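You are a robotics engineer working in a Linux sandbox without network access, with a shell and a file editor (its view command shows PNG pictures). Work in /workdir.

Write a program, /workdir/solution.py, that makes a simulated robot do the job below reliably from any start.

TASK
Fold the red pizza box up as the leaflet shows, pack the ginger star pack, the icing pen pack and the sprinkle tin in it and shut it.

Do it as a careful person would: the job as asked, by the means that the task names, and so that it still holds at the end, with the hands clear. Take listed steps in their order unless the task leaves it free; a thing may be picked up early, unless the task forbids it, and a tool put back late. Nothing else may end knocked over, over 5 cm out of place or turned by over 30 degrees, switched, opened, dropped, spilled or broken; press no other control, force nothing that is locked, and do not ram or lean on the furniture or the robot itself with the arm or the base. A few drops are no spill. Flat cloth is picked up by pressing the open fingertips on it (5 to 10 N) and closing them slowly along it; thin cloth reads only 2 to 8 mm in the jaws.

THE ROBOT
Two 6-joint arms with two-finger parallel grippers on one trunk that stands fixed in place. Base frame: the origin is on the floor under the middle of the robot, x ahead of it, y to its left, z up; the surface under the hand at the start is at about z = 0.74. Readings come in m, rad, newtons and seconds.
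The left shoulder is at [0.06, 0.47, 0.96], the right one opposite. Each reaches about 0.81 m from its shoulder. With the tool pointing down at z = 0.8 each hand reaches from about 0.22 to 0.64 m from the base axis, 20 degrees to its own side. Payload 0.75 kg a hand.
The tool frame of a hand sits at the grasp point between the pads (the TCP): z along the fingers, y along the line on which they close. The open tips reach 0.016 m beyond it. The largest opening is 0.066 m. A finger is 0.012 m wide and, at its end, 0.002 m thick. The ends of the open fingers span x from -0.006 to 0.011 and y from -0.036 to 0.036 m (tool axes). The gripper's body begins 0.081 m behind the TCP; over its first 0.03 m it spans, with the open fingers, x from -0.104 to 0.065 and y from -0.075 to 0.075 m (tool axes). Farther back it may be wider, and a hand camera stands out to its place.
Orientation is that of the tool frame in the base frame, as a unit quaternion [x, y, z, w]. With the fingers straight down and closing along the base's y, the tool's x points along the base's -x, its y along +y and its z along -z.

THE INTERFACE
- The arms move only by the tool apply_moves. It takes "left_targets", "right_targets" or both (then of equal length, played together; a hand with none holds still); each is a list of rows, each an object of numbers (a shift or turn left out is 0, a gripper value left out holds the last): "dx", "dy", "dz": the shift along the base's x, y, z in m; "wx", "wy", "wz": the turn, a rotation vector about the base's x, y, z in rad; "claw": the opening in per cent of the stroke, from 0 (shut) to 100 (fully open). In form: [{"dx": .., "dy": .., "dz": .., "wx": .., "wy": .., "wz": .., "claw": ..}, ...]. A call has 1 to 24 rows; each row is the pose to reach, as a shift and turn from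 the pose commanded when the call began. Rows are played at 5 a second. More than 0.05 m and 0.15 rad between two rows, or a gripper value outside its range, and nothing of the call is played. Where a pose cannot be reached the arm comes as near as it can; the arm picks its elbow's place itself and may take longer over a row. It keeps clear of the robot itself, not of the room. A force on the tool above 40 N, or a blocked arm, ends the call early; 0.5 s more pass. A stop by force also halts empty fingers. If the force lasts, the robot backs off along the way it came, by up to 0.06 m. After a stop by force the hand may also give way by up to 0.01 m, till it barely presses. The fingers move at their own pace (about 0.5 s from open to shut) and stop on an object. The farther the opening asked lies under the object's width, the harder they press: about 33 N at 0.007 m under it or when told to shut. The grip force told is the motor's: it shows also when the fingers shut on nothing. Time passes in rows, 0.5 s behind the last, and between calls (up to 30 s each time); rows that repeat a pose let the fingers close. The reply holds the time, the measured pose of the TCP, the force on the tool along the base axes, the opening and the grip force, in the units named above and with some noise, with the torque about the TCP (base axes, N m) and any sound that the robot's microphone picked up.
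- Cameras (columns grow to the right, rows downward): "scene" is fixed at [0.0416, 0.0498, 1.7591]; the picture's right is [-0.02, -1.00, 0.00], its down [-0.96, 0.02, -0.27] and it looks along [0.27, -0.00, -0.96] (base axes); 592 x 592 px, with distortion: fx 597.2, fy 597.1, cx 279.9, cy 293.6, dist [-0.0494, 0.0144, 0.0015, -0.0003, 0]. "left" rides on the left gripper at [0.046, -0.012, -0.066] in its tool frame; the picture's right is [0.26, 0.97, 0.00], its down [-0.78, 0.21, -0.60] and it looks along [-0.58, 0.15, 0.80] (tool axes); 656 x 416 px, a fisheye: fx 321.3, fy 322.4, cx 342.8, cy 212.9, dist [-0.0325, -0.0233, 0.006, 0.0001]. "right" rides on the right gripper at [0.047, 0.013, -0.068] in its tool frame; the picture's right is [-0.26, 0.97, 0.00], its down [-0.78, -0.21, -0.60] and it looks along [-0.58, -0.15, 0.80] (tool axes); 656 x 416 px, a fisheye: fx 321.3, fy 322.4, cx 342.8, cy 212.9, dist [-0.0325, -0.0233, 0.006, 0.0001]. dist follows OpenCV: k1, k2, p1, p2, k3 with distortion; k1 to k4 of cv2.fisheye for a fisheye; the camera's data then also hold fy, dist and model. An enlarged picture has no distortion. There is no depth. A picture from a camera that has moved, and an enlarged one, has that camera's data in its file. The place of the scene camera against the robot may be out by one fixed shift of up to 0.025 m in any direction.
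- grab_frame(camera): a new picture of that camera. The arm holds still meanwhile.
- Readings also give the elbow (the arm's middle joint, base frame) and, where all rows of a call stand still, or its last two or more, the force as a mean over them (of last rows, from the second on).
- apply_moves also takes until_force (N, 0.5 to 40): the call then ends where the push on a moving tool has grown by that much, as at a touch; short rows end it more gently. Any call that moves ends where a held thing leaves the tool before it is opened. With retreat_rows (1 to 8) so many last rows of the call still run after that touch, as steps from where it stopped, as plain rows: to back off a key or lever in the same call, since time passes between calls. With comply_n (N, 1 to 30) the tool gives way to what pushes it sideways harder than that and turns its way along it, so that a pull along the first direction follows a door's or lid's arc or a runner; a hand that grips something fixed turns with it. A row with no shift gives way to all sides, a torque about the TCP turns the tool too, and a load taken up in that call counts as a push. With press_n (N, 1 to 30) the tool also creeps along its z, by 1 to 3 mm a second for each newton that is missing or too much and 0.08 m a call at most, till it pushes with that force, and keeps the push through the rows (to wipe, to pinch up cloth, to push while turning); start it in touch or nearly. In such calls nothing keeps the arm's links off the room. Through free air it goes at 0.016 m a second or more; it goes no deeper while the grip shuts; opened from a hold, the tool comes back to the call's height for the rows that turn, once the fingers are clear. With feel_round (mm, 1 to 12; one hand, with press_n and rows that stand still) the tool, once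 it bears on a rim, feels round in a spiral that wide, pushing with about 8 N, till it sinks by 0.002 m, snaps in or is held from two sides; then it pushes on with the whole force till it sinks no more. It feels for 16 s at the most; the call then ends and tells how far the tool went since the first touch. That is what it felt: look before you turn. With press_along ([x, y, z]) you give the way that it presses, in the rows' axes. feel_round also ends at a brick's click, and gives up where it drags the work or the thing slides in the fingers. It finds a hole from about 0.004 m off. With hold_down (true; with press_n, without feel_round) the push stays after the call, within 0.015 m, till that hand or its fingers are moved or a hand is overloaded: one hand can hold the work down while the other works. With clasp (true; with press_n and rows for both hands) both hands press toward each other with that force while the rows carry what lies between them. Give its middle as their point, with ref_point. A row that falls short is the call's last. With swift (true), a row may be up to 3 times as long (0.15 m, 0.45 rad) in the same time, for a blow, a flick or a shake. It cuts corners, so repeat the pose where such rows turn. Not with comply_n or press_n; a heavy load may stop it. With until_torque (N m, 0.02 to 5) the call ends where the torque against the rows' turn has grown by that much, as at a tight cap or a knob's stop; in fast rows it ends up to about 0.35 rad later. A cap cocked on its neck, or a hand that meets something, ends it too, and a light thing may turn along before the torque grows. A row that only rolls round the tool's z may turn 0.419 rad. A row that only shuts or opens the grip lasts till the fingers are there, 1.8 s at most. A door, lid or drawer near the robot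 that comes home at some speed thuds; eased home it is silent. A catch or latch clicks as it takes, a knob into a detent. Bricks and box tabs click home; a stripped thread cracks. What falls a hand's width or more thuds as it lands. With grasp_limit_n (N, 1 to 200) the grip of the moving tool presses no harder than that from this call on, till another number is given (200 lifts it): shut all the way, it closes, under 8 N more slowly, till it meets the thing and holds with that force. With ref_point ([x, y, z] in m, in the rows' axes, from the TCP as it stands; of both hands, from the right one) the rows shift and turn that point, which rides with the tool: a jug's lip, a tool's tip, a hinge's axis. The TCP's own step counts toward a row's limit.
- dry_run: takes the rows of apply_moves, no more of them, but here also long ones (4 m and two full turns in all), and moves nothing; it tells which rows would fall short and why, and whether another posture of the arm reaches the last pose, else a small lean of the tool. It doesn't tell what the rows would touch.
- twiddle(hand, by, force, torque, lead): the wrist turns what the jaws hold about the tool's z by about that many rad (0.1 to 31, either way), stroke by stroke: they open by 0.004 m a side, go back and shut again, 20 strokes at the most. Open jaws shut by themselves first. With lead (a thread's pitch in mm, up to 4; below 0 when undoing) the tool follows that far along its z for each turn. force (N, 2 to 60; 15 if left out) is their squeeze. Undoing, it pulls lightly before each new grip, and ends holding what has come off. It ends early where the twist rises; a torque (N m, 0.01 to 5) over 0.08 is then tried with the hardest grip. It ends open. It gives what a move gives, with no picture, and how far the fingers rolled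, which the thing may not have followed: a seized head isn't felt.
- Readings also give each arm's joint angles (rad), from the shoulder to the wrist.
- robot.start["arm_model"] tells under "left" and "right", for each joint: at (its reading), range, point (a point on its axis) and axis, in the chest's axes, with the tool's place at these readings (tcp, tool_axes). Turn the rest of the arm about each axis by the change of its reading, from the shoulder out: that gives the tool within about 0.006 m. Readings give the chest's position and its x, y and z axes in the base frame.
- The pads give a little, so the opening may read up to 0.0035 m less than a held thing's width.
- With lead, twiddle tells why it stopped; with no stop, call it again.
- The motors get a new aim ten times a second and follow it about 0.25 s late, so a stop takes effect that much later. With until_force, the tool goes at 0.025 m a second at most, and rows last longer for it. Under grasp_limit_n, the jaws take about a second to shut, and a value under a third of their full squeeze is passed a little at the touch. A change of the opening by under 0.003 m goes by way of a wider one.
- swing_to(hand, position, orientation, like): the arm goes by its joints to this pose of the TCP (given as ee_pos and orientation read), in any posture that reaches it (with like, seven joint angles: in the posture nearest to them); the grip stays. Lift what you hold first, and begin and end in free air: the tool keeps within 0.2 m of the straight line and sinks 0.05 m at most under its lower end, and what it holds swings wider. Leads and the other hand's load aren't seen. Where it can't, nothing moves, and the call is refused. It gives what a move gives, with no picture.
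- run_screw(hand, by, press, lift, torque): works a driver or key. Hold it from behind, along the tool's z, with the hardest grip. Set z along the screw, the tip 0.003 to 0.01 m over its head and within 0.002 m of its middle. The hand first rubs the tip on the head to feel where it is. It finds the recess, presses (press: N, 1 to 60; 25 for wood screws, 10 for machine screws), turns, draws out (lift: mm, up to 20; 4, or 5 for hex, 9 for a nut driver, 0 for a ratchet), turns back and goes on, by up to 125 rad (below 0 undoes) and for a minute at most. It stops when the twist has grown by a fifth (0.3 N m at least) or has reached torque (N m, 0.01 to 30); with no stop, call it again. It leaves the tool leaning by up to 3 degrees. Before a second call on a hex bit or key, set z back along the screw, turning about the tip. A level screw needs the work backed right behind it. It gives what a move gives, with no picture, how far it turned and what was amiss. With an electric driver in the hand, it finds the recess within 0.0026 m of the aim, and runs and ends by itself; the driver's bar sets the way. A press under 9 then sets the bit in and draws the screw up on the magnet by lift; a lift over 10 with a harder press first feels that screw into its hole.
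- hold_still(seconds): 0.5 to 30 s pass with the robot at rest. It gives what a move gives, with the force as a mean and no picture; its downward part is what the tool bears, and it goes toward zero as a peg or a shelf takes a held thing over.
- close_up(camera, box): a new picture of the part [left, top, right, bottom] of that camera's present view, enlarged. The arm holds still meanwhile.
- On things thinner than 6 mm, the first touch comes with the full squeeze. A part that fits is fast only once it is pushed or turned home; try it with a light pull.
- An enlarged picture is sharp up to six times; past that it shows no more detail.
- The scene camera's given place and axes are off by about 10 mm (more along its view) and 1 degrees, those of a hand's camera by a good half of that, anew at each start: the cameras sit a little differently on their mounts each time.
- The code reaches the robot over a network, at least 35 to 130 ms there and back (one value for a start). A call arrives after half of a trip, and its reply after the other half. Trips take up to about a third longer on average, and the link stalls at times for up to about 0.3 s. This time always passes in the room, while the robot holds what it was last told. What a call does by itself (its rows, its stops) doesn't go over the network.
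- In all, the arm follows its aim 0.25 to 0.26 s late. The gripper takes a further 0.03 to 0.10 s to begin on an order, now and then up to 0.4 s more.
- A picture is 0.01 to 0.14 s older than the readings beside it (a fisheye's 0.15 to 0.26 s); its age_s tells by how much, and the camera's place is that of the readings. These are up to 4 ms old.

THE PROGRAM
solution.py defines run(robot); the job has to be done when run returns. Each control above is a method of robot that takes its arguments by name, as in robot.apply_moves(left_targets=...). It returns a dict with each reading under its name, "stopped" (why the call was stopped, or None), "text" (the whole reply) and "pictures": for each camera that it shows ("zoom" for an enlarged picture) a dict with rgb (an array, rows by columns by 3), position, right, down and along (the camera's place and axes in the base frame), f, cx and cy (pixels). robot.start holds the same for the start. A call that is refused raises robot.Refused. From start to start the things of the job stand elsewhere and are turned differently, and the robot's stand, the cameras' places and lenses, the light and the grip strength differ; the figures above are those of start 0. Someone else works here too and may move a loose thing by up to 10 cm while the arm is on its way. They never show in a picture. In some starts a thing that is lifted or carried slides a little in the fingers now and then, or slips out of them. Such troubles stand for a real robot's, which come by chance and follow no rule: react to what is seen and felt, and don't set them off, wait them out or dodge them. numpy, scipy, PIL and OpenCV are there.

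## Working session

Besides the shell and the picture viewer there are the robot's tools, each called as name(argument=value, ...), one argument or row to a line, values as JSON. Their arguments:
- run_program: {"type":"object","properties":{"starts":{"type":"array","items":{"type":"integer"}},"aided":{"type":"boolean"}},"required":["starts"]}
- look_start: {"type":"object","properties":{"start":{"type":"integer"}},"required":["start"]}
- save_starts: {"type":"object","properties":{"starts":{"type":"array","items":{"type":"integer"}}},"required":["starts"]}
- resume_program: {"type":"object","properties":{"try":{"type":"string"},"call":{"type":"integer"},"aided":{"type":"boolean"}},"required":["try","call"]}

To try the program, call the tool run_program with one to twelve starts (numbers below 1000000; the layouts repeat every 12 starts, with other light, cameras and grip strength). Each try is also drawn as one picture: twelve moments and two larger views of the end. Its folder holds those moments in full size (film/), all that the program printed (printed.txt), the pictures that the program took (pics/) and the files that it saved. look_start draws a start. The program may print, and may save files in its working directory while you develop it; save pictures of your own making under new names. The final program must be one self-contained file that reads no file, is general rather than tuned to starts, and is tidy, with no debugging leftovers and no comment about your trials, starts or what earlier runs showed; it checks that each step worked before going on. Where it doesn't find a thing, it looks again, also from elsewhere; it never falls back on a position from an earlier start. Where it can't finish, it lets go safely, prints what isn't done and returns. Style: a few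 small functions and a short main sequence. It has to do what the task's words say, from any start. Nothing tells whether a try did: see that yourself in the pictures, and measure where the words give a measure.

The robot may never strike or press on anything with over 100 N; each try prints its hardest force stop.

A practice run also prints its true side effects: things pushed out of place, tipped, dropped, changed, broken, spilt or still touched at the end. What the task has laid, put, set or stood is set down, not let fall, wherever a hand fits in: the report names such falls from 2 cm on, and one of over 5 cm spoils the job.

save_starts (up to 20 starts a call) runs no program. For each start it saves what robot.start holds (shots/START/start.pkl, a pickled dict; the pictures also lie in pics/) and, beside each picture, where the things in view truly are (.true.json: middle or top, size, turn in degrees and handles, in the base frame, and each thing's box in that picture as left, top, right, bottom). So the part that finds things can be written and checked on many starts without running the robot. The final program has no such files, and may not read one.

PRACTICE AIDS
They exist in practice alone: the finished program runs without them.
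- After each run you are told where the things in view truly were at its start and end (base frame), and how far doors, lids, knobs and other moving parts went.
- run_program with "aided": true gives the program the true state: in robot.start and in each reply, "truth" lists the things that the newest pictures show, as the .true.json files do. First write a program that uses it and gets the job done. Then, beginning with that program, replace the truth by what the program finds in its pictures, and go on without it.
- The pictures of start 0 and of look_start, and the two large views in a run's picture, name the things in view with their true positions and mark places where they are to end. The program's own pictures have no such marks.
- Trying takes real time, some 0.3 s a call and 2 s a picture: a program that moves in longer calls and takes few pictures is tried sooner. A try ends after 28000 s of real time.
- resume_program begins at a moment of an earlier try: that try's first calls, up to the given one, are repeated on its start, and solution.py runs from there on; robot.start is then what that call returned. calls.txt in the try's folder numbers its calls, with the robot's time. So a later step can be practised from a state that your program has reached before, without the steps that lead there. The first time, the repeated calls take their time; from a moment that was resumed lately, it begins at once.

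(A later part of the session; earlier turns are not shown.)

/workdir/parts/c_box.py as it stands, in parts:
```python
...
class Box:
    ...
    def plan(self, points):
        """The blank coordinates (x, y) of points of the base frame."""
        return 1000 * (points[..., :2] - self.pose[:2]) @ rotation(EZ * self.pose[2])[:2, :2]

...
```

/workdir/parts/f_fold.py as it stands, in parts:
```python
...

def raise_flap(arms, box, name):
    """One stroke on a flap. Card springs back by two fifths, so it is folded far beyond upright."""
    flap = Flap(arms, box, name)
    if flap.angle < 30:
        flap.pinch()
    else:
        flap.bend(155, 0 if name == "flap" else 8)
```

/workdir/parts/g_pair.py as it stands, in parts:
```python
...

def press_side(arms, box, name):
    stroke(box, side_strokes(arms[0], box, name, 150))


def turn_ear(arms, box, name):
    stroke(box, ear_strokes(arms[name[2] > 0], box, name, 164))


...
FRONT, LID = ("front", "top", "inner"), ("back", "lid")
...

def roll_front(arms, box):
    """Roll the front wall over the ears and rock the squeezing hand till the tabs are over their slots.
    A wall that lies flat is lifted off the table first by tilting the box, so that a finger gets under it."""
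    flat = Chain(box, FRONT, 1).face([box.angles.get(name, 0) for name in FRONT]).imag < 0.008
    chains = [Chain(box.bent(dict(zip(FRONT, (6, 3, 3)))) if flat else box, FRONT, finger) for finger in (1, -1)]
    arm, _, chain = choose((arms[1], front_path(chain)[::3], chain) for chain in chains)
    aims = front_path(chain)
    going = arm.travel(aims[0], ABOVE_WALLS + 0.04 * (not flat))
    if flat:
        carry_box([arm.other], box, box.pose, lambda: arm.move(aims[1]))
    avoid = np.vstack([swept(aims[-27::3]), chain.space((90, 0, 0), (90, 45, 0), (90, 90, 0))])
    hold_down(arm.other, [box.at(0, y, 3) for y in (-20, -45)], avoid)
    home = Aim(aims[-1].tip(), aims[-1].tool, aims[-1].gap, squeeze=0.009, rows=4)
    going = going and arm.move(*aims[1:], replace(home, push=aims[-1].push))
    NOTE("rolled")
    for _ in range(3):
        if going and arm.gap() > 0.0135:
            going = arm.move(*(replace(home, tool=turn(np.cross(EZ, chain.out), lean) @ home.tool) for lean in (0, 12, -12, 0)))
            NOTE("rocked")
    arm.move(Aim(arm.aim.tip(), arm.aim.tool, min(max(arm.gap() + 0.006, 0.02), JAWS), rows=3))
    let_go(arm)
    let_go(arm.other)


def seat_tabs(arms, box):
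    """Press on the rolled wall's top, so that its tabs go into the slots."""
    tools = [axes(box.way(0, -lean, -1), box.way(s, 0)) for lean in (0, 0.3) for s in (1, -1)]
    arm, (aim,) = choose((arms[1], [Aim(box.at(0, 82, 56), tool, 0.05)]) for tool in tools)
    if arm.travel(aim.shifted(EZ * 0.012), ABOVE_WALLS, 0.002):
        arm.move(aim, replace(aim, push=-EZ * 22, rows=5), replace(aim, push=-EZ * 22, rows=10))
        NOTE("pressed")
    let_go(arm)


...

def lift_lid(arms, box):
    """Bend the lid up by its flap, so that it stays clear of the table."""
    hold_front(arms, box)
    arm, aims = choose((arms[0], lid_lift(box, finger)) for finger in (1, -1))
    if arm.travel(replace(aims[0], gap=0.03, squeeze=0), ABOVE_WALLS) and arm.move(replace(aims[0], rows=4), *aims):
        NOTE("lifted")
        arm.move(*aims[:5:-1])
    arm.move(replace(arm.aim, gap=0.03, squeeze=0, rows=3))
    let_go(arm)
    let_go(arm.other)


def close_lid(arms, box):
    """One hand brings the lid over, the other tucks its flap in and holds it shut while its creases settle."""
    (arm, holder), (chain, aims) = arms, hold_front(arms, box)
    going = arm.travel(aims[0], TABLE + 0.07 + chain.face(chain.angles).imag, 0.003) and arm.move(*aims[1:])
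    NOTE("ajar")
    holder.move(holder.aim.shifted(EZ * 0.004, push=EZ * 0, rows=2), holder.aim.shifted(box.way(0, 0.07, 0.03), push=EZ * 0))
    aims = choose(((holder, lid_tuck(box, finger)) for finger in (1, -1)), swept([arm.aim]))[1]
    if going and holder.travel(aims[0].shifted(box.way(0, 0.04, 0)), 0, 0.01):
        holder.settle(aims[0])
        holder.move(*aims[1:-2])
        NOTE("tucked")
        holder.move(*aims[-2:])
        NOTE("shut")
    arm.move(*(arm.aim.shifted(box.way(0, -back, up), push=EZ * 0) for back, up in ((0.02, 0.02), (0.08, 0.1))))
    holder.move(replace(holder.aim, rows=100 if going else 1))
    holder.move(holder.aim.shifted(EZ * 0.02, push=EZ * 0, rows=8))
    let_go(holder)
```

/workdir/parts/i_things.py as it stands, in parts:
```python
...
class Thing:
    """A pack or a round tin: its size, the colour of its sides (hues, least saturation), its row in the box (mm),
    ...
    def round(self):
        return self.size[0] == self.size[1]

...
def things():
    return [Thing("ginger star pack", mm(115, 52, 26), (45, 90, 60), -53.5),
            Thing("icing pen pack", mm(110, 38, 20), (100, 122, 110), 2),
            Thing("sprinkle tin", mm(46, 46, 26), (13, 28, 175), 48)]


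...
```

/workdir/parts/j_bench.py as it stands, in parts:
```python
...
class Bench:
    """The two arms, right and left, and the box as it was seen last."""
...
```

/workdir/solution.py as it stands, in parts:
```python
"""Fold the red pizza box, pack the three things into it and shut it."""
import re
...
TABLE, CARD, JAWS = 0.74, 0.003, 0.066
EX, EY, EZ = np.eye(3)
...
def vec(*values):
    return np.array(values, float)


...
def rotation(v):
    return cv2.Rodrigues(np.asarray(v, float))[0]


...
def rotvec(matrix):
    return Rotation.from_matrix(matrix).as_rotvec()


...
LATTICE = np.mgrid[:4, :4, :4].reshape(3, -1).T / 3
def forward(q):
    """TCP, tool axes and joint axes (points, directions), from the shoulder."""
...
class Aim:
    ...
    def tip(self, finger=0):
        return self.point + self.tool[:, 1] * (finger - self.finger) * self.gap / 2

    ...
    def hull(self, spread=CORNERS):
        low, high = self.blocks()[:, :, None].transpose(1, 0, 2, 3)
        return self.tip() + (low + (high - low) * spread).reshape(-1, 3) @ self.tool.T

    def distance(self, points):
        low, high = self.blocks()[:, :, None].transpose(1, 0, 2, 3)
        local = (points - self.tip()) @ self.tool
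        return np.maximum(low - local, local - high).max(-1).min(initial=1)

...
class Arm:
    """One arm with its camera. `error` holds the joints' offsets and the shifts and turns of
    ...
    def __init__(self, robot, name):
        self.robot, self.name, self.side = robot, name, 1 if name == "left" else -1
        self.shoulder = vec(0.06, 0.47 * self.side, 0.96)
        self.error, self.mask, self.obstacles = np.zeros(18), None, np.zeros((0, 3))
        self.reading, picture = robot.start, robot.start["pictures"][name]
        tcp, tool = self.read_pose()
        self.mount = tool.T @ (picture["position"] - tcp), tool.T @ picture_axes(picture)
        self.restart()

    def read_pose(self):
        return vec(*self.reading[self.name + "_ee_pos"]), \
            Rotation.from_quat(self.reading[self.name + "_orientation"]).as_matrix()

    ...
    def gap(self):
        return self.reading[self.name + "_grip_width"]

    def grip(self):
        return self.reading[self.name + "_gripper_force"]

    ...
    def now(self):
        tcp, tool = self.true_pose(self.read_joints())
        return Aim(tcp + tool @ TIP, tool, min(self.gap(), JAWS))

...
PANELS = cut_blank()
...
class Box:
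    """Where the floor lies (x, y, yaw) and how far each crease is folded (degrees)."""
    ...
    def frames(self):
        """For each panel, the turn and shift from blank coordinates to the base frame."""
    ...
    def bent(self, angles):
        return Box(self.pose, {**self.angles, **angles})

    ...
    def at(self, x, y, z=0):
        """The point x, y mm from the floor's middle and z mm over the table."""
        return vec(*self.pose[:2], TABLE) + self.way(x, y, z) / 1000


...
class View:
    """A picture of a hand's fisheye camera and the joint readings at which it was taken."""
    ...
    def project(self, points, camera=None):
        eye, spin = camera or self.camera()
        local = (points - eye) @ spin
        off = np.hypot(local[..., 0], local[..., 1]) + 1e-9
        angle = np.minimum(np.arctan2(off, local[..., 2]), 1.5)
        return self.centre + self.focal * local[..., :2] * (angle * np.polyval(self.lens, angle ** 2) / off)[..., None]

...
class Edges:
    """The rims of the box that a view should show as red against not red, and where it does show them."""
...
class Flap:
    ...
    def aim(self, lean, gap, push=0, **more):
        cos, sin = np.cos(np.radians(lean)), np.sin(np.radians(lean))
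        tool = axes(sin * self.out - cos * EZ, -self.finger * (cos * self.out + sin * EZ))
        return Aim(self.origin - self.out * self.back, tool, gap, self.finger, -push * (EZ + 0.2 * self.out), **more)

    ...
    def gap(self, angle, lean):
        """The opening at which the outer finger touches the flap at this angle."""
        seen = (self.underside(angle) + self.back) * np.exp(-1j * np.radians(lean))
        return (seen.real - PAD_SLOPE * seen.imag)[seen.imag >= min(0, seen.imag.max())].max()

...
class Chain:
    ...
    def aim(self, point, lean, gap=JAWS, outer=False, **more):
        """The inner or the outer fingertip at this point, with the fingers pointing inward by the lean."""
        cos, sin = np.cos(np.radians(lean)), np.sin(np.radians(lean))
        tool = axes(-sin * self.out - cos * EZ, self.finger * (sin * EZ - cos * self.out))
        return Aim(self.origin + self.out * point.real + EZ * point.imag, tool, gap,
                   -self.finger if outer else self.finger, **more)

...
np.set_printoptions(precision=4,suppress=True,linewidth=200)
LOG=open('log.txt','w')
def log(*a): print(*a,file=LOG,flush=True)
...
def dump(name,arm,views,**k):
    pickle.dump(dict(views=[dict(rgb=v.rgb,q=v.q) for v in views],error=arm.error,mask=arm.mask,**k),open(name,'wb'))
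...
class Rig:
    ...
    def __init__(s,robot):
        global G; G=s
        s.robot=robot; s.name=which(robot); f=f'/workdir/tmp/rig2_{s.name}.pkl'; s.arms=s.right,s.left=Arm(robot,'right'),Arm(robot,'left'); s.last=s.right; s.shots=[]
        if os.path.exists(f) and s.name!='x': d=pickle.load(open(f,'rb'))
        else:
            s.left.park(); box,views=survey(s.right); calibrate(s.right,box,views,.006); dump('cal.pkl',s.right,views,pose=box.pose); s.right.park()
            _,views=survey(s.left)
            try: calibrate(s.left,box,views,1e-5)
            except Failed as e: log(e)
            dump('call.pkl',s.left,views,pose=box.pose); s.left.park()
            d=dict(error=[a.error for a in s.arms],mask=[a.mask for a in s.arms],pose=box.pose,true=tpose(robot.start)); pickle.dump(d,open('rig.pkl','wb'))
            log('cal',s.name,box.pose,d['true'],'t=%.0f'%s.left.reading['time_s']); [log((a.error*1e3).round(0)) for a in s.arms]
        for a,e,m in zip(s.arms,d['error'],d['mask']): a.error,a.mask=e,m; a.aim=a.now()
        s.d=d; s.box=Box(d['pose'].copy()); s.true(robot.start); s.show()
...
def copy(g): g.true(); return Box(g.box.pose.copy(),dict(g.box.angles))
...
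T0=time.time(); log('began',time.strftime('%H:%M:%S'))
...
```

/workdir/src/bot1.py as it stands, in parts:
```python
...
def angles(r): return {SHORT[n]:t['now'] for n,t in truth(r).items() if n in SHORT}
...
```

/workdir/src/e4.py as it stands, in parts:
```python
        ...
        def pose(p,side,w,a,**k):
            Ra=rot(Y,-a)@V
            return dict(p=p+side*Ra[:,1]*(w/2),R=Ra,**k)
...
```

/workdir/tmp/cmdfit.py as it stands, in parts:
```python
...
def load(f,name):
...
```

```bash
cd /workdir && df -h . | tail -1; du -sh runs | tail -1; ls runs/046_start10 runs/046_start10/pics | head -30; cp src/dbg.py src/dbg_old.py
cat > src/dbg.py <<'EOF'

import pickle,time,os,traceback
np.set_printoptions(precision=4,suppress=True,linewidth=200)
LOG=open('log.txt','w'); T0=time.time()
def log(*a,**k): print(*a,file=LOG,flush=True,**k)
SHORT={'left side':('side',1),'right side':('side',-1),'left front ear':('ear',1,1),'right front ear':('ear',-1,1),'left back ear':('ear',1,-1),'right back ear':('ear',-1,-1),'front wall':'front','wall top':'top','inner wall':'inner','back wall':'back','lid':'lid','lid flap':'flap','left lid wing':('wing',1),'right lid wing':('wing',-1)}
def nm(k): return k if isinstance(k,str) else k[0]+''.join('+-'[v<0] for v in k[1:])
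def fmt(ang,m=.7): return ' '.join(f'{nm(k)}={v:.0f}' for k,v in ang.items() if abs(v)>=m)
def draw(view,box,reach=3):
    e=Edges(view,box,reach); im=view.rgb.copy(); fr=box.frames()
    for n,p in PANELS.items():
        for q in view.project(p.rim@fr[n][0].T+fr[n][1]): cv2.circle(im,tuple(int(round(a)) for a in np.clip(q,-9,999)),0,(0,0,255),-1)
    for q in e.found: cv2.circle(im,tuple(int(round(a)) for a in q),1,(0,255,0),-1)
    return im[...,::-1]
class Spy:
    """Passes calls on, keeps the truth (when aided) and logs stops and sounds."""
    def __init__(s,robot):
        global G; G=s
        s.robot,s.start,s.Refused=robot,robot.start,robot.Refused; s.T={}; s.angles={}; s.raw=None; s.map=None; s.t=0; s.said={}; s.last='right'; s.pics=0; s.records=[]; s.bench=None; s.take(robot.start)
    def take(s,r):
        T={t['name'].replace('red pizza box ',''):t for t in r.get('truth') or []}; s.T.update(T); s.t=r.get('time_s',s.t)
        s.angles.update({SHORT[n]:t['now'] for n,t in T.items() if n in SHORT})
        if 'red pizza box' in T:
            b=T['red pizza box']; yaw=(np.radians(b['yaw']+180)+np.pi)%(2*np.pi)-np.pi
            if 'front wall' in T and 'back wall' in T:
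                v=np.array(T['front wall']['pivot'])-T['back wall']['pivot']; yaw=(yaw+2*np.arctan2(-v[0],v[1]))/3
            s.raw=vec(*b['centre'][:2],yaw)
        if r.get('stopped') and 'left the tool' not in r['stopped']: log(' <STOP',r['stopped'][11:75]+'>',end='')
        for k in r:
            if 'reach' in k: log(' <REACH',k[:5],str(r[k])[:70]+'>',end='')
        if r.get('heard'): log(' <HEARD',str(r['heard'])+'>',end='')
        return r
    def __getattr__(s,name):
        def call(**k):
            if name=='apply_moves': s.last='left' if 'left_targets' in k else 'right'
            s.pics+=name=='grab_frame'
            try: return s.take(getattr(s.robot,name)(**k))
            except s.Refused as e: log(' <REFUSED',str(e)[:90]+'>',end=''); raise
        return call
    def mapped(s,p):
        a,b=s.map; dy=a[2]-b[2]; return np.r_[a[:2]+rotation(EZ*dy)[:2,:2]@(p[:2]-b[:2]),p[2]+dy]
    def true(s): return Box(s.mapped(s.raw),dict(s.angles)) if s.map is not None else None
    def changed(s,keep=()):
        c={k:v for k,v in s.angles.items() if abs(v-s.said.get(k,0))>2.5 or k in keep}; s.said.update(c); return fmt(c,0)
def NOTE(tag,flap=None):
    if flap: return log(' %s%.0f w%.0f G%.0f,'%(tag[0] if isinstance(tag,str) else 'o',G.angles.get(flap.name,0),flap.arm.gap()*1e3,flap.arm.grip()),end='')
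    if isinstance(tag,tuple):
        if tag[0]=='slip' or tag[0]=='c' and tag[1]>=.8: return
        return log(' [%s]'%' '.join('%.3g'%v if isinstance(v,float) else str(v) for v in tag),end='')
    arm=G.bench.arms[G.last=='left']; b=G.true() or G.bench.box; n=arm.now(); R=rotation(EZ*b.pose[2])*1e3
    log('\n     %s %s | %s %s e%s w%.0f G%.0f F%s'%(tag,G.changed(),arm.name[0],((n.point-b.at(0,0))@R).round().astype(int),((n.point-arm.aim.tip())@R).round().astype(int),arm.gap()*1e3,arm.grip(),np.round(arm.reading[arm.name+'_ft_force']).astype(int)),end='')
    if tag in('gripped','carried','set'): log(' ',true_thing(G.thing),end='')
def true_thing(th):
    t=G.T.get(th.name)
    if not t or G.map is None: return ''
    return 'true %s z%.0f yaw%.0f tilt%s'%(Box(G.raw).plan(vec(*t['centre'])).round(),(t['centre'][2]-TABLE)*1e3,(t['yaw']-np.degrees(G.raw[2])+90)%180-90,t.get('tilt'))
def record(views,**k):
    G.records.append(dict(views=[(v.arm.name,v.q,v.number) for v in views],true=G.true() and (G.true().pose,G.true().angles),T={n:G.T.get(n) for n in('ginger star pack','icing pen pack','sprinkle tin')},raw=G.raw,**k))
    pickle.dump(dict(records=G.records,map=G.map,start=dict(G.start,pictures={c:{**p,'rgb':None} for c,p in G.start['pictures'].items()}),arms={a.name:(a.error,a.mask.astype(bool)) for a in G.bench.arms}),open('records.pkl','wb'))
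def SEEN(bench,views,loose,box,share):
    if G.map is None and G.raw is not None: G.map=(bench.box.pose.copy(),G.raw.copy()); [log((a.error*1e3).round().astype(int)) for a in bench.arms]
    t=G.true(); record(views,before=(bench.box.pose,dict(bench.box.angles)),loose=loose,box=(box.pose,dict(box.angles)),share=share)
    log(' => #%d t%.0f q%.2f %.0f %.0f %.0f'%(len(G.records)-1,G.t,share,*box.pose[:2]*1e3,np.degrees(box.pose[2])),fmt({k:box.angles[k] for k in loose},0),end='')
    if t:
        d=(box.pose-t.pose)*vec(1e3,1e3,57.3); log(' | T',G.changed(loose),'| err',d.round().astype(int) if np.abs(d/vec(2,2,1)).max()>1 else '',fmt({k:box.angles.get(k,0)-v for k,v in t.angles.items()},3.5),end='')
    log()
_look=Arm.look
def _l(self): v=_look(self); v.number=G.pics; return v
Arm.look=_l
_spot=Thing.spot
def _s(self,view,foot=TABLE):
    ok=_spot(self,view,foot)
    if 'G' in globals() and G.bench:
        G.thing=self; record([view],thing=self.name,foot=foot,pose=self.pose,ok=ok); t=G.T.get(self.name); log(' #%d'%(len(G.records)-1),end='')
        if ok and t and G.map is not None: d=self.pose-G.mapped(vec(*t['centre'][:2],np.radians(t['yaw']))); log(' err(%.0f %.0f %.0f)'%(*d[:2]*1e3,0 if self.round() else (np.degrees(d[2])+90)%180-90),end='')
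    return ok
Thing.spot=_s
def announce(name):
    f=globals()[name]
    def w(*a,**k):
        log(('\n' if name in('transfer','pull_in','pack') else '')+name,*[nm(x) for x in a if isinstance(x,(str,tuple))],end='')
        if name=='pack': log('',a[1].name,end='')
        try: return f(*a,**k)
        except Exception as e: log('\nEXC',repr(e) if isinstance(e,Failed) else traceback.format_exc()[-700:]); raise
    globals()[name]=w
for n in 'raise_flap press_side turn_ear roll_front seat_tabs lift_lid close_lid drag_box turn_box carry_box transfer pull_in pack'.split(): announce(n)
_init=Bench.__init__
def _i(self,robot): _init(self,robot); G.bench=self
Bench.__init__=_i
def spied(main):
    def run(robot):
        log('began',time.strftime('%H:%M:%S'))
        try: main(Spy(robot))
        except Exception: log(traceback.format_exc()[-900:])
        log('\nEND t%.0f real%.0f'%(G.t,time.time()-T0),fmt(G.angles),*[true_thing(t) for t in things()])
    return run
EOF
cat > mk.sh <<'EOF'
#!/bin/bash
# ./mk.sh            final program (NOTE/SEEN lines stripped)
# ./mk.sh log        the same with logging;  ./mk.sh exp.py  with logging and another main
cd /workdir
if [ -z "$1" ]; then cat parts/[a-z]_*.py | grep -v 'NOTE(\|SEEN(' > solution.py
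elif [ "$1" = log ]; then (cat parts/[a-z]_*.py src/dbg.py; echo 'run=spied(run)') > solution.py
else (cat parts/[a-z]_*.py src/dbg.py "$1"; echo 'run=spied(run)') > solution.py; fi
EOF
cat > tmp/load.py <<'EOF'
import pickle,glob,sys
exec(''.join(open(f).read() for f in sorted(glob.glob('/workdir/parts/[a-z]_*.py')))+open('/workdir/src/dbg.py').read().replace("open('log.txt','w')","sys.stdout").split('_look=Arm.look')[0])
def NOTE(*a): pass
def SEEN(*a): pass
class Mock:
    def __init__(s,n=10): s.start=pickle.load(open(f'/workdir/shots/{n}/start.pkl','rb')) if not isinstance(n,dict) else n
def restore(path,n=10,name='right'):
    d=pickle.load(open(path,'rb')); m=Mock(n); arm=Arm(m,name); arm.error=d['error']; arm.mask=d['mask']
    return arm,[View(dict(m.start['pictures'][name],rgb=v['rgb']),arm,v['q']) for v in d['views']],d
class Run:
    """records of a run folder"""
    def __init__(s,folder):
        s.folder=glob.glob(f'/workdir/runs/{folder}')[0]; s.d=d=pickle.load(open(s.folder+'/records.pkl','rb')); s.records=d['records']; m=Mock(d['start']); s.arms={n:Arm(m,n) for n in('right','left')}
        for n,a in s.arms.items(): a.error,a.mask=d['arms'][n][0],d['arms'][n][1].astype(np.float32)
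        s.files=[f for f in sorted(glob.glob(s.folder+'/pics/*.png')) if '/000_' not in f]
    def views(s,i): return [View(dict(s.d['start']['pictures'][n],rgb=cv2.imread(s.files[k-1])[...,::-1].copy()),s.arms[n],q) for n,q,k in s.records[i]['views']]
    def show(s,*ids,out='/workdir/tmp/m.png',plain=False):
        ims=[v.rgb[...,::-1] if plain or 'box' not in s.records[i] else draw(v,Box(*s.records[i]['box'])) for i in ids for v in s.views(i)]
        ims+=[ims[0]*0]*(len(ims)%2); cv2.imwrite(out,np.vstack([np.hstack(ims[i:i+2]) for i in range(0,len(ims),2)]))
EOF
cat > tmp/dry.py <<'EOF'
# offline smoke test: python3 tmp/dry.py [layout]  (ideal arm; fake box folds by script); needs ./mk.sh log
import pickle,numpy as np,os,sys,json,glob
os.chdir('/workdir/tmp')
exec(open('/workdir/solution.py').read().replace("open('log.txt','w')","sys.stdout"))
N=int(sys.argv[1]); TT={}
for f in glob.glob(f'/workdir/shots/{N}/pics/*.true.json'):
    j=json.load(open(f)); TT.update({t['name']:t for t in (j['things'] if isinstance(j,dict) else j)})
class Fake:
    Refused=type("Refused",(Exception,),{})
    def __init__(s,n):
        s.start=pickle.load(open(f'/workdir/shots/{n}/start.pkl','rb')); s.start['truth']=[]; s.r=dict(s.start,stopped=None,text=''); s.n=0
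    def apply_moves(s,left_targets=None,right_targets=None,**k):
        s.n+=1
        for nm_,rows in(('left',left_targets),('right',right_targets)):
            if not rows: continue
            assert len(rows)<=24; prev=np.zeros(6)
            for r in rows:
                v=np.array([r[k] for k in('dx','dy','dz','wx','wy','wz')]); assert np.linalg.norm((v-prev)[:3])<.05,(v,prev); assert np.linalg.norm(rotvec(rotation(v[3:])@rotation(prev[3:]).T))<.15; prev=v
            a=G.bench.arms[nm_=='left']; tcp,tool=forward(a.q)[:2]
            s.r=dict(s.r); s.r[nm_+'_ee_pos']=tcp+a.shoulder; s.r[nm_+'_orientation']=Rotation.from_matrix(tool).as_quat(); s.r[nm_+'_grip_width']=a.aim.gap; s.r[nm_+'_gripper_force']=a.aim.squeeze*3400; s.r['time_s']+=len(rows)*.2+.5
            d=a.other.aim.distance(a.aim.hull(LATTICE))
            if d<.015: print(' <NEAR %.0f>'%(d*1e3),end='')
        return s.r
    def grab_frame(s,camera): return dict(pictures=s.start['pictures'],truth=[])
    def hold_still(s,seconds): return s.r
t=TT['red pizza box']; A={}
def survey(arm): arm.mask=np.ones((416,656),np.float32); return Box(vec(*t['centre'][:2],(np.radians(t['yaw']+180)+np.pi)%(2*np.pi)-np.pi)),[]
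def fit_arm(*a): return 0
def record(*a,**k): G.records.append(0)
search_box=lambda views,box,loose: box.bent({**{k:0 for k in loose},**A})
fit_box=lambda views,box:(box,.9)
def after(name,fx):
    f=globals()[name]
    def w(*a,**k): r=f(*a,**k); fx(*a); return r
    globals()[name]=w
after('raise_flap',lambda a,b,n:A.update({n:min(A.get(n,0)+(20 if A.get(n,0)<30 else 45),83)})); after('press_side',lambda a,b,n:A.update({n:88})); after('turn_ear',lambda a,b,n:A.update({n:88}))
S=[(40,20,6),(52,56,35),(90,80,99)]; after('roll_front',lambda *a:A.update(zip(FRONT,S.pop(0)))); after('seat_tabs',lambda a,b:setattr(a[0],'clicks',2))
L=[(60,30),(85,55),(90,90)]; after('lift_lid',lambda *a:A.update(back=14,lid=4)); after('close_lid',lambda *a:A.update(zip(LID,L.pop(0))))
def spot(self,view,foot=0):
    G.thing=self
    if self.pose is None: self.pose=vec(*TT[self.name]['centre'][:2],np.radians(TT[self.name]['yaw']))
    return True
Thing.spot=spot
rb=Fake(N); run(rb); print(rb.n,'calls',rb.r['time_s'])
EOF
./mk.sh log && time python3 tmp/dry.py 11 | cut -c1-200 | grep -v "^     "
```

```text
/dev/vda        252G  2.5G   79G   3% /
1011M	runs
runs/046_start10:
calls.txt
film
film.png
log.txt
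pics
printed.txt
shots.pkl
solution.py

runs/046_start10/pics:
000_left.json
000_left.png
000_right.json
000_right.png
000_scene.json
000_scene.png
001_scene.json
001_scene.png
240_scene.json
240_scene.png
371_left.json
371_left.png
375_scene.json
375_scene.png
604_scene.json
604_scene.png
660_left.json
660_left.png
began 01:59:12
 => #0 t124 q0.90 365 -57 37 
Traceback (most recent call last):
  File "<string>", line 1588, in run
  File "<string>", line 1488, in run
  File "<string>", line 1416, in fold_sides
  File "<string>", line 1406, in fold
  File "<string>", line 1398, in bring
  File "<string>", line 1576, in w
  File "<string>", line 1502, in nm
  File "<string>", line 1502, in <genexpr>
TypeError: '<' not supported between instances of 'Arm' and 'int'


END t124 real2    
56 calls 124.00000000000004
real	0m2.976s
user	0m2.502s
sys	0m0.352s
```

```bash
cd /workdir && sed -i 's/\*\[nm(x) for x in a if isinstance(x,(str,tuple))\]/*[nm(x) for x in a[1:] if isinstance(x,(str,tuple))]/' src/dbg.py && ./mk.sh log && time python3 tmp/dry.py 11 | cut -c1-200 | grep -v "^     [a-z]*  *|[^<\[]*$"
```

```text
began 01:59:21
 => #0 t124 q0.90 365 -57 37 
turn_box => #1 t174 q0.90 390 -49 0 
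drag_box => #2 t192 q0.90 390 -140 0 
raise_flap side- c0 w64 G19, l0 w61 G21, => #3 t232 q0.90 390 -140 0 side-=20
raise_flap side- c0 w60 G15, l0 w54 G19, => #4 t271 q0.90 390 -140 0 side-=40
raise_flap side- o0 w15 G0, => #5 t311 q0.90 390 -140 0 side-=83
raise_flap side+ c0 w64 G19, l0 w61 G21, => #6 t345 q0.90 390 -140 0 side+=20
raise_flap side+ c0 w60 G15, l0 w54 G19, => #7 t393 q0.90 390 -140 0 side+=40
raise_flap side+ o0 w15 G0, => #8 t441 q0.90 390 -140 0 side+=83
press_side side- <NEAR 12> <NEAR 12>
     insist 9  | r [-45  25  27] e[0 0 0] w0 G0 F[0 0 0]
     swept  | r [-45  25  27] e[0 0 0] w0 G0 F[0 0 0] => #9 t483 q0.90 390 -140 0 side-=88
press_side side+
     insist 9  | r [44 25 26] e[0 0 0] w0 G0 F[0 0 0]
     swept  | r [44 25 26] e[0 0 0] w0 G0 F[0 0 0] => #10 t526 q0.90 390 -140 0 side+=88
carry_box => #11 t561 q0.90 395 -40 0 
turn_ear ear+-
     swept  | r [ 76 -44  21] e[0 0 0] w15 G0 F[0 0 0] => #12 t618 q0.90 395 -40 0 ear+-=88
turn_ear ear--
     swept  | r [-76 -44  21] e[0 0 0] w15 G0 F[0 0 0] => #13 t677 q0.90 395 -40 0 ear--=88
turn_ear ear++
     swept  | l [76 44 21] e[0 0 0] w15 G0 F[ 0 -1  0] => #14 t734 q0.90 395 -40 0 ear++=88
turn_ear ear-+
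     swept  | l [-76  44  21] e[0 0 0] w15 G0 F[ 0 -1  0] => #15 t778 q0.90 395 -40 0 ear-+=88
roll_frontcarry_box [c 0.5]
     rolled  | l [ 0 83 18] e[0 0 0] w10 G31 F[ 0 -1  0] => #16 t855 q0.90 395 -40 0 front=40 top=20 inner=6
roll_front [c 0.5]
     rolled  | l [ 0 83 18] e[0 0 0] w10 G31 F[ 0 -1  0] => #17 t916 q0.90 395 -40 0 front=52 top=56 inner=35
roll_front [c 0.5] <NEAR 4> <NEAR 11>
     rolled  | l [ 0 83 18] e[0 0 0] w10 G31 F[ 0 -1  0] <NEAR 11> <NEAR 12> => #18 t953 q0.90 395 -40 0 front=90 top=80 inner=99
seat_tabs
     pressed  | l [ 0 82 56] e[0 0 0] w50 G0 F[ 0 -1  0] => #19 t979 q0.90 395 -40 0 front=90 top=80 inner=99
carry_box => #20 t1003 q0.90 395 60 0 
raise_flap wing+ c0 w55 G19, l0 w52 G21, => #21 t1036 q0.90 395 60 0 wing+=20
raise_flap wing+ c0 w52 G15, l0 w46 G19, => #22 t1070 q0.90 395 60 0 wing+=40
raise_flap wing+ o0 w16 G0, d0 w16 G0, => #23 t1112 q0.90 395 60 0 wing+=83
raise_flap wing- c0 w55 G19, l0 w52 G21, => #24 t1138 q0.90 395 60 0 wing-=20
raise_flap wing- c0 w52 G15, l0 w46 G19, => #25 t1164 q0.90 395 60 0 wing-=40
raise_flap wing- o0 w16 G0, d0 w16 G0, => #26 t1199 q0.90 395 60 0 wing-=83
raise_flap flap c0 w55 G19, l0 w53 G21, => #27 t1226 q0.90 395 60 0 flap=20
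raise_flap flap c0 w52 G15, l0 w46 G19, => #28 t1253 q0.90 395 60 0 flap=40
raise_flap flap o0 w16 G0, => #29 t1280 q0.90 395 60 0 flap=83
 => #30 t1280 q0.90 395 60 0 

pack ginger star pack [saw 0 0.558 0.252 -2.5] [saw 0 0.558 0.252 -2.5] [lies 101 225 137 247] [c 0.5]
transfer
     gripped  | l [163 192  12] e[0 0 0] w52 G20 F[ 0 -1  0]  
     carried  | l [  0 -53  47] e[0 0 0] w52 G20 F[ 0 -1  0]  
     set  | l [  0 -53  15] e[0 0 0] w52 G20 F[ 0 -1  0]   [saw 0 0.395 0.0065 0] [lies -57 57 -80 -27] => #31 t1344 q0.90 395 60 0 

pack icing pen pack [saw 0 0.358 0.274 -1.2] [saw 0 0.358 0.274 -1.2] [lies -74 0 156 272]
transfer
     gripped  | l [-37 214   6] e[0 0 0] w38 G20 F[ 0 -1  0]  
     carried  | l [ 0  2 41] e[0 0 0] w38 G20 F[ 0 -1  0]  
     set  | l [0 2 9] e[0 0 0] w38 G20 F[ 0 -1  0]   [saw 0 0.395 0.062 0] [lies -55 55 -17 21] => #32 t1382 q0.90 395 60 0 

pack sprinkle tin [saw 0 0.265 0.28 -1.22] [saw 0 0.265 0.28 -1.22] [lies -153 -107 197 243]
transfer
     gripped  | l [-130  220   12] e[0 0 0] w46 G20 F[ 0 -1  0]  
     carried  | l [ 0 48 47] e[0 0 0] w46 G20 F[ 0 -1  0]  
     set  | l [ 0 48 15] e[0 0 0] w46 G20 F[ 0 -1  0]   [saw 0 0.395 0.108 0] [lies -23 23 25 71] => #33 t1421 q0.90 395 60 0 
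lift_lid [c 0.6]
     lifted  | r [   0 -227  171] e[0 0 0] w3 G10 F[0 0 0] => #34 t1476 q0.90 395 60 0 back=14 lid=4
close_lid
     ajar  | r [  0 -71  63] e[0 0 0] w51 G0 F[0 0 0]
     tucked  | l [ 0 66 67] e[0 0 0] w26 G0 F[ 0 -1  0]
     shut  | l [ 0 72 56] e[0 0 0] w26 G0 F[ 0 -1  0] => #35 t1575 q0.90 395 60 0 back=60 lid=30
close_lid
     ajar  | r [  0 -71  63] e[0 0 0] w51 G0 F[0 0 0]
     tucked  | l [ 0 66 67] e[0 0 0] w26 G0 F[ 0 -1  0]
     shut  | l [ 0 72 56] e[0 0 0] w26 G0 F[ 0 -1  0] => #36 t1679 q0.90 395 60 0 back=85 lid=55
close_lid
     ajar  | r [  0 -70  62] e[0 0 0] w51 G0 F[0 0 0]
     tucked  | l [ 0 66 67] e[0 0 0] w26 G0 F[ 0 -1  0]
     shut  | l [ 0 72 56] e[0 0 0] w26 G0 F[ 0 -1  0] => #37 t1771 q0.90 395 60 0 back=90 lid=90
The box is folded, packed and shut.

END t1789 real18    
702 calls 1789.199999999996
real	0m18.556s
user	0m18.520s
sys	0m0.206s
```

```bash
cd /workdir && sed -i "s|s.files=\[f for f in sorted(glob.glob(s.folder+'/pics/\*.png')) if '/000_' not in f\]|s.files=sorted((f for f in glob.glob(s.folder+'/pics/*.png') if '/000_' not in f),key=lambda f:int(os.path.basename(f).split('_')[0]))|" tmp/load.py && ./mk.sh log
```

```text
(no output)
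```

run_program(
  starts=[21,22,17,23],
  aided=true,
)

```text
start 21: the program ran to its end; ended at 1612 s after 706 calls; force stops 0; side effects: none; picture: runs/047_start21/film.png
truly, at the start (base frame, m): red pizza box middle [0.419, 0.004, 0.741], turned -177.0 degrees; ginger star pack middle [0.592, 0.305, 0.753], turned -8.0 degrees; red pizza box inside top [0.419, 0.002, 0.743], turned -177.0 degrees; icing pen pack middle [0.437, 0.298, 0.75], turned -64.0 degrees; sprinkle tin middle [0.333, 0.263, 0.753], turned -107.0 degrees; red pizza box right side middle [0.311, -0.002, 0.741], turned to -0.0 degrees (shut 90.0, open 0.0); red pizza box inner wall middle [0.409, 0.176, 0.741], turned to -0.0 degrees (shut 90.0, open 0.0); red pizza box right back ear middle [0.317, -0.115, 0.741], turned to 0.0 degrees (shut 90.0, open 0.0); red pizza box wall top middle [0.411, 0.147, 0.741], turned to -0.0 degrees (shut 90.0, open 0.0); red pizza box front wall middle [0.412, 0.117, 0.741], turned to -0.0 degrees (shut 90.0, open 0.0); red pizza box back wall middle [0.425, -0.109, 0.741], turned to -0.0 degrees (shut 90.0, open 0.0); red pizza box right front ear middle [0.305, 0.11, 0.741], turned to -0.0 degrees (shut 90.0, open 0.0); red pizza box left front ear middle [0.52, 0.122, 0.741], turned to -0.0 degrees (shut 90.0, open 0.0); red pizza box right lid wing middle [0.334, -0.226, 0.741], turned to 0.0 degrees (shut 90.0, open 0.0); red pizza box lid middle [0.431, -0.217, 0.741], turned to 0.0 degrees (shut 90.0, open 0.0); red pizza box left side middle [0.527, 0.01, 0.741], turned to -0.0 degrees (shut 90.0, open 0.0)
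truly, at the end (base frame, m): red pizza box middle [0.384, -0.047, 0.741], turned 179.0 degrees; ginger star pack middle [0.592, 0.305, 0.753], turned -8.0 degrees; red pizza box inside top [0.384, -0.049, 0.743], turned 179.0 degrees; icing pen pack middle [0.437, 0.298, 0.75], turned -64.0 degrees; sprinkle tin middle [0.333, 0.263, 0.753], turned -107.0 degrees; red pizza box lid flap middle [0.376, -0.372, 0.742], turned to 0.0 degrees (shut 90.0, open 0.0); red pizza box right lid wing middle [0.281, -0.27, 0.742], turned to 0.2 degrees (shut 90.0, open 0.0); red pizza box lid middle [0.378, -0.268, 0.742], turned to -0.0 degrees (shut 90.0, open 0.0); red pizza box left lid wing middle [0.476, -0.274, 0.742], turned to 0.2 degrees (shut 90.0, open 0.0); red pizza box right back ear middle [0.329, -0.129, 0.768], turned to 89.5 degrees (shut 90.0, open 0.0); red pizza box back wall middle [0.381, -0.16, 0.742], turned to 0.0 degrees (shut 90.0, open 0.0); red pizza box left back ear middle [0.434, -0.131, 0.768], turned to 90.4 degrees (shut 90.0, open 0.0); red pizza box right side middle [0.302, -0.045, 0.768], turned to 89.3 degrees (shut 90.0, open 0.0); red pizza box wall top middle [0.386, 0.036, 0.795], turned to 81.0 degrees (shut 90.0, open 0.0); red pizza box front wall middle [0.386, 0.04, 0.768], turned to 89.5 degrees (shut 90.0, open 0.0); red pizza box inner wall middle [0.385, 0.032, 0.769], turned to 98.1 degrees (shut 90.0, open 0.0)
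truly, parts that move: red pizza box right side turns from 90 (shut) to 0 (open) degrees: -0 at the start, -0 to 148.5 on the way, 89.3 at the end; red pizza box inner wall turns from 90 (shut) to 0 (open) degrees: -0 at the start, -0.1 to 100.7 on the way, 98.1 at the end; red pizza box right back ear turns from 90 (shut) to 0 (open) degrees: 0 at the start, -26.9 to 164.9 on the way, 89.5 at the end; red pizza box wall top turns from 90 (shut) to 0 (open) degrees: -0 at the start, -0.2 to 86 on the way, 81 at the end; red pizza box front wall turns from 90 (shut) to 0 (open) degrees: -0 at the start, -0.1 to 90.9 on the way, 89.5 at the end; red pizza box back wall turns from 90 (shut) to 0 (open) degrees: -0 at the start, -0.3 to 1.1 on the way, 0 at the end; red pizza box right front ear turns from 90 (shut) to 0 (open) degrees: -0 at the start, -26.7 to 168 on the way, 89.6 at the end; red pizza box left front ear turns from 90 (shut) to 0 (open) degrees: -0 at the start, -25.8 to 167.8 on the way, 89.6 at the end
Stopped, because the front wall does not lock. Not done: the front wall, the lid's wings and flap, packing, shutting the lid.

start 22: the program ran to its end; ended at 1677 s after 744 calls; force stops 3, the hardest at 40 N; side effects: none; picture: runs/047_start22/film.png
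truly, at the start (base frame, m): red pizza box middle [0.398, -0.049, 0.741], turned -174.0 degrees; ginger star pack middle [0.539, 0.25, 0.753], turned 175.0 degrees; red pizza box inside top [0.398, -0.05, 0.743], turned -174.0 degrees; icing pen pack middle [0.408, 0.267, 0.75], turned -91.0 degrees; sprinkle tin middle [0.32, 0.227, 0.753], turned 15.0 degrees; red pizza box right side middle [0.291, -0.06, 0.741], turned to -0.0 degrees (shut 90.0, open 0.0); red pizza box front wall middle [0.387, 0.064, 0.741], turned to -0.0 degrees (shut 90.0, open 0.0); red pizza box right front ear middle [0.279, 0.052, 0.741], turned to -0.0 degrees (shut 90.0, open 0.0); red pizza box wall top middle [0.384, 0.094, 0.741], turned to -0.0 degrees (shut 90.0, open 0.0); red pizza box inner wall middle [0.381, 0.123, 0.741], turned to -0.0 degrees (shut 90.0, open 0.0); red pizza box left side middle [0.506, -0.038, 0.741], turned to -0.0 degrees (shut 90.0, open 0.0); red pizza box back wall middle [0.41, -0.161, 0.741], turned to -0.0 degrees (shut 90.0, open 0.0); red pizza box right back ear middle [0.302, -0.172, 0.741], turned to 0.0 degrees (shut 90.0, open 0.0); red pizza box left front ear middle [0.494, 0.074, 0.741], turned to -0.0 degrees (shut 90.0, open 0.0); red pizza box left back ear middle [0.517, -0.15, 0.741], turned to 0.0 degrees (shut 90.0, open 0.0); red pizza box lid middle [0.421, -0.269, 0.741], turned to 0.0 degrees (shut 90.0, open 0.0)
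truly, at the end (base frame, m): red pizza box middle [0.404, -0.053, 0.741], turned 176.0 degrees; ginger star pack middle [0.539, 0.25, 0.753], turned 175.0 degrees; red pizza box inside top [0.404, -0.054, 0.743], turned 176.0 degrees; icing pen pack middle [0.408, 0.267, 0.75], turned -91.0 degrees; sprinkle tin middle [0.32, 0.227, 0.753], turned 15.0 degrees; red pizza box lid flap middle [0.383, -0.377, 0.742], turned to 0.0 degrees (shut 90.0, open 0.0); red pizza box right lid wing middle [0.292, -0.271, 0.742], turned to 0.2 degrees (shut 90.0, open 0.0); red pizza box lid middle [0.39, -0.273, 0.741], turned to 0.0 degrees (shut 90.0, open 0.0); red pizza box left lid wing middle [0.487, -0.283, 0.742], turned to 0.1 degrees (shut 90.0, open 0.0); red pizza box right back ear middle [0.345, -0.131, 0.77], turned to 92.2 degrees (shut 90.0, open 0.0); red pizza box back wall middle [0.397, -0.166, 0.741], turned to -0.0 degrees (shut 90.0, open 0.0); red pizza box left back ear middle [0.452, -0.139, 0.77], turned to 90.8 degrees (shut 90.0, open 0.0); red pizza box wall top middle [0.411, 0.067, 0.787], turned to 22.8 degrees (shut 90.0, open 0.0); red pizza box inner wall middle [0.41, 0.046, 0.804], turned to 71.7 degrees (shut 90.0, open 0.0); red pizza box right side middle [0.321, -0.047, 0.768], turned to 86.3 degrees (shut 90.0, open 0.0); red pizza box right front ear middle [0.355, 0.034, 0.77], turned to 88.6 degrees (shut 90.0, open 0.0)
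truly, parts that move: red pizza box right side turns from 90 (shut) to 0 (open) degrees: -0 at the start, -0 to 147.9 on the way, 86.3 at the end; red pizza box front wall turns from 90 (shut) to 0 (open) degrees: -0 at the start, -0.2 to 91.4 on the way, 52.6 at the end; red pizza box right front ear turns from 90 (shut) to 0 (open) degrees: -0 at the start, -24.8 to 167.3 on the way, 88.6 at the end; red pizza box wall top turns from 90 (shut) to 0 (open) degrees: -0 at the start, -4.1 to 94.4 on the way, 22.8 at the end; red pizza box inner wall turns from 90 (shut) to 0 (open) degrees: -0 at the start, -0.1 to 128.5 on the way, 71.7 at the end; red pizza box left side turns from 90 (shut) to 0 (open) degrees: -0 at the start, -0 to 145.3 on the way, 86.9 at the end; red pizza box back wall turns from 90 (shut) to 0 (open) degrees: -0 at the start, -0.5 to 1 on the way, -0 at the end; red pizza box right back ear turns from 90 (shut) to 0 (open) degrees: 0 at the start, -25 to 166.7 on the way, 92.2 at the end
Stopped, because the front wall does not lock. Not done: the front wall, the lid's wings and flap, packing, shutting the lid.

start 17: the program ran to its end; ended at 1742 s after 771 calls; force stops 2, the hardest at 42 N; side effects: none; picture: runs/047_start17/film.png
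truly, at the start (base frame, m): red pizza box middle [0.438, -0.076, 0.741], turned 159.0 degrees; ginger star pack middle [0.558, 0.371, 0.753], turned 36.0 degrees; red pizza box inside top [0.437, -0.078, 0.743], turned 159.0 degrees; icing pen pack middle [0.328, 0.369, 0.75], turned 20.0 degrees; sprinkle tin middle [0.514, 0.26, 0.753], turned -82.0 degrees; red pizza box right side middle [0.337, -0.038, 0.741], turned to -0.0 degrees (shut 90.0, open 0.0); red pizza box right front ear middle [0.376, 0.067, 0.741], turned to -0.0 degrees (shut 90.0, open 0.0); red pizza box right back ear middle [0.297, -0.144, 0.741], turned to 0.0 degrees (shut 90.0, open 0.0); red pizza box inner wall middle [0.498, 0.085, 0.741], turned to -0.0 degrees (shut 90.0, open 0.0); red pizza box wall top middle [0.488, 0.058, 0.741], turned to -0.0 degrees (shut 90.0, open 0.0); red pizza box back wall middle [0.398, -0.182, 0.741], turned to -0.0 degrees (shut 90.0, open 0.0); red pizza box front wall middle [0.478, 0.03, 0.741], turned to -0.0 degrees (shut 90.0, open 0.0); red pizza box right lid wing middle [0.268, -0.252, 0.741], turned to 0.0 degrees (shut 90.0, open 0.0); red pizza box lid middle [0.36, -0.283, 0.741], turned to 0.0 degrees (shut 90.0, open 0.0); red pizza box left side middle [0.539, -0.114, 0.741], turned to -0.0 degrees (shut 90.0, open 0.0); red pizza box left back ear middle [0.5, -0.22, 0.741], turned to 0.0 degrees (shut 90.0, open 0.0)
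truly, at the end (base frame, m): red pizza box middle [0.394, -0.048, 0.741], turned 178.0 degrees; ginger star pack middle [0.558, 0.371, 0.753], turned 36.0 degrees; red pizza box inside top [0.394, -0.05, 0.743], turned 178.0 degrees; icing pen pack middle [0.328, 0.369, 0.75], turned 20.0 degrees; sprinkle tin middle [0.514, 0.26, 0.753], turned -82.0 degrees; red pizza box lid flap middle [0.386, -0.373, 0.742], turned to 0.0 degrees (shut 90.0, open 0.0); red pizza box right lid wing middle [0.291, -0.27, 0.742], turned to 0.1 degrees (shut 90.0, open 0.0); red pizza box lid middle [0.388, -0.269, 0.742], turned to -0.0 degrees (shut 90.0, open 0.0); red pizza box left lid wing middle [0.486, -0.275, 0.742], turned to 0.1 degrees (shut 90.0, open 0.0); red pizza box right back ear middle [0.339, -0.129, 0.769], turned to 92.3 degrees (shut 90.0, open 0.0); red pizza box back wall middle [0.391, -0.161, 0.741], turned to 0.0 degrees (shut 90.0, open 0.0); red pizza box left back ear middle [0.446, -0.133, 0.77], turned to 90.3 degrees (shut 90.0, open 0.0); red pizza box wall top middle [0.398, 0.071, 0.787], turned to 36.0 degrees (shut 90.0, open 0.0); red pizza box inner wall middle [0.397, 0.049, 0.805], turned to 57.1 degrees (shut 90.0, open 0.0); red pizza box right side middle [0.312, -0.046, 0.768], turned to 87.6 degrees (shut 90.0, open 0.0); red pizza box front wall middle [0.397, 0.055, 0.763], turned to 52.6 degrees (shut 90.0, open 0.0)
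truly, parts that move: red pizza box right side turns from 90 (shut) to 0 (open) degrees: -0 at the start, -0 to 146.7 on the way, 87.6 at the end; red pizza box right front ear turns from 90 (shut) to 0 (open) degrees: -0 at the start, -27.9 to 167.1 on the way, 92.5 at the end; red pizza box right back ear turns from 90 (shut) to 0 (open) degrees: 0 at the start, -27.9 to 167.2 on the way, 92.3 at the end; red pizza box inner wall turns from 90 (shut) to 0 (open) degrees: -0 at the start, -0.1 to 110.5 on the way, 57.1 at the end; red pizza box wall top turns from 90 (shut) to 0 (open) degrees: -0 at the start, -0.3 to 96.1 on the way, 36 at the end; red pizza box back wall turns from 90 (shut) to 0 (open) degrees: -0 at the start, -0.4 to 0.9 on the way, 0 at the end; red pizza box front wall turns from 90 (shut) to 0 (open) degrees: -0 at the start, -0.1 to 91.4 on the way, 52.6 at the end; red pizza box right lid wing turns from 90 (shut) to 0 (open) degrees: 0 at the start, 0 to 0.2 on the way, 0.1 at the end
Stopped, because the front wall does not lock. Not done: the front wall, the lid's wings and flap, packing, shutting the lid.

start 23: the program ran to its end; ended at 1680 s after 728 calls; force stops 2, the hardest at 42 N; side effects: none; picture: runs/047_start23/film.png
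truly, at the start (base frame, m): red pizza box middle [0.365, -0.057, 0.741], turned -143.0 degrees; ginger star pack middle [0.558, 0.252, 0.753], turned -143.0 degrees; red pizza box inside top [0.366, -0.058, 0.743], turned -143.0 degrees; icing pen pack middle [0.358, 0.274, 0.75], turned -69.0 degrees; sprinkle tin middle [0.265, 0.28, 0.753], turned -70.0 degrees; red pizza box right front ear middle [0.211, -0.032, 0.741], turned to -0.0 degrees (shut 90.0, open 0.0); red pizza box front wall middle [0.296, 0.033, 0.741], turned to -0.0 degrees (shut 90.0, open 0.0); red pizza box right side middle [0.278, -0.122, 0.741], turned to -0.0 degrees (shut 90.0, open 0.0); red pizza box wall top middle [0.278, 0.057, 0.741], turned to -0.0 degrees (shut 90.0, open 0.0); red pizza box inner wall middle [0.261, 0.081, 0.741], turned to -0.0 degrees (shut 90.0, open 0.0); red pizza box left front ear middle [0.383, 0.098, 0.741], turned to -0.0 degrees (shut 90.0, open 0.0); red pizza box left side middle [0.451, 0.008, 0.741], turned to -0.0 degrees (shut 90.0, open 0.0); red pizza box right back ear middle [0.346, -0.212, 0.741], turned to 0.0 degrees (shut 90.0, open 0.0); red pizza box back wall middle [0.433, -0.147, 0.741], turned to -0.0 degrees (shut 90.0, open 0.0); red pizza box left back ear middle [0.519, -0.082, 0.741], turned to 0.0 degrees (shut 90.0, open 0.0); red pizza box lid middle [0.498, -0.234, 0.741], turned to 0.0 degrees (shut 90.0, open 0.0)
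truly, at the end (base frame, m): red pizza box middle [0.395, -0.047, 0.741], turned 177.0 degrees; ginger star pack middle [0.558, 0.252, 0.753], turned -143.0 degrees; red pizza box inside top [0.395, -0.048, 0.743], turned 177.0 degrees; icing pen pack middle [0.358, 0.274, 0.75], turned -69.0 degrees; sprinkle tin middle [0.265, 0.28, 0.753], turned -70.0 degrees; red pizza box lid flap middle [0.381, -0.371, 0.742], turned to 0.0 degrees (shut 90.0, open 0.0); red pizza box right lid wing middle [0.288, -0.267, 0.742], turned to 0.1 degrees (shut 90.0, open 0.0); red pizza box lid middle [0.386, -0.268, 0.741], turned to 0.0 degrees (shut 90.0, open 0.0); red pizza box left lid wing middle [0.483, -0.275, 0.742], turned to 0.2 degrees (shut 90.0, open 0.0); red pizza box right back ear middle [0.338, -0.127, 0.77], turned to 89.9 degrees (shut 90.0, open 0.0); red pizza box back wall middle [0.39, -0.16, 0.741], turned to -0.0 degrees (shut 90.0, open 0.0); red pizza box left back ear middle [0.446, -0.131, 0.77], turned to 92.8 degrees (shut 90.0, open 0.0); red pizza box wall top middle [0.401, 0.074, 0.787], turned to 14.4 degrees (shut 90.0, open 0.0); red pizza box inner wall middle [0.4, 0.054, 0.806], turned to 75.7 degrees (shut 90.0, open 0.0); red pizza box right side middle [0.312, -0.043, 0.768], turned to 86.0 degrees (shut 90.0, open 0.0); red pizza box front wall middle [0.4, 0.056, 0.763], turned to 52.5 degrees (shut 90.0, open 0.0)
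truly, parts that move: red pizza box right front ear turns from 90 (shut) to 0 (open) degrees: -0 at the start, -22.4 to 166.9 on the way, 91.3 at the end; red pizza box front wall turns from 90 (shut) to 0 (open) degrees: -0 at the start, -0.1 to 91.3 on the way, 52.5 at the end; red pizza box right side turns from 90 (shut) to 0 (open) degrees: -0 at the start, -0 to 144.3 on the way, 86 at the end; red pizza box wall top turns from 90 (shut) to 0 (open) degrees: -0 at the start, -4.2 to 63.8 on the way, 14.4 at the end; red pizza box inner wall turns from 90 (shut) to 0 (open) degrees: -0 at the start, -0.1 to 127 on the way, 75.7 at the end; red pizza box left front ear turns from 90 (shut) to 0 (open) degrees: -0 at the start, -23.9 to 166.5 on the way, 89.6 at the end; red pizza box left side turns from 90 (shut) to 0 (open) degrees: -0 at the start, -0 to 144.8 on the way, 86.4 at the end; red pizza box right back ear turns from 90 (shut) to 0 (open) degrees: 0 at the start, -22.4 to 165.3 on the way, 89.9 at the end
Stopped, because the front wall does not lock. Not done: the front wall, the lid's wings and flap, packing, shutting the lid.
```

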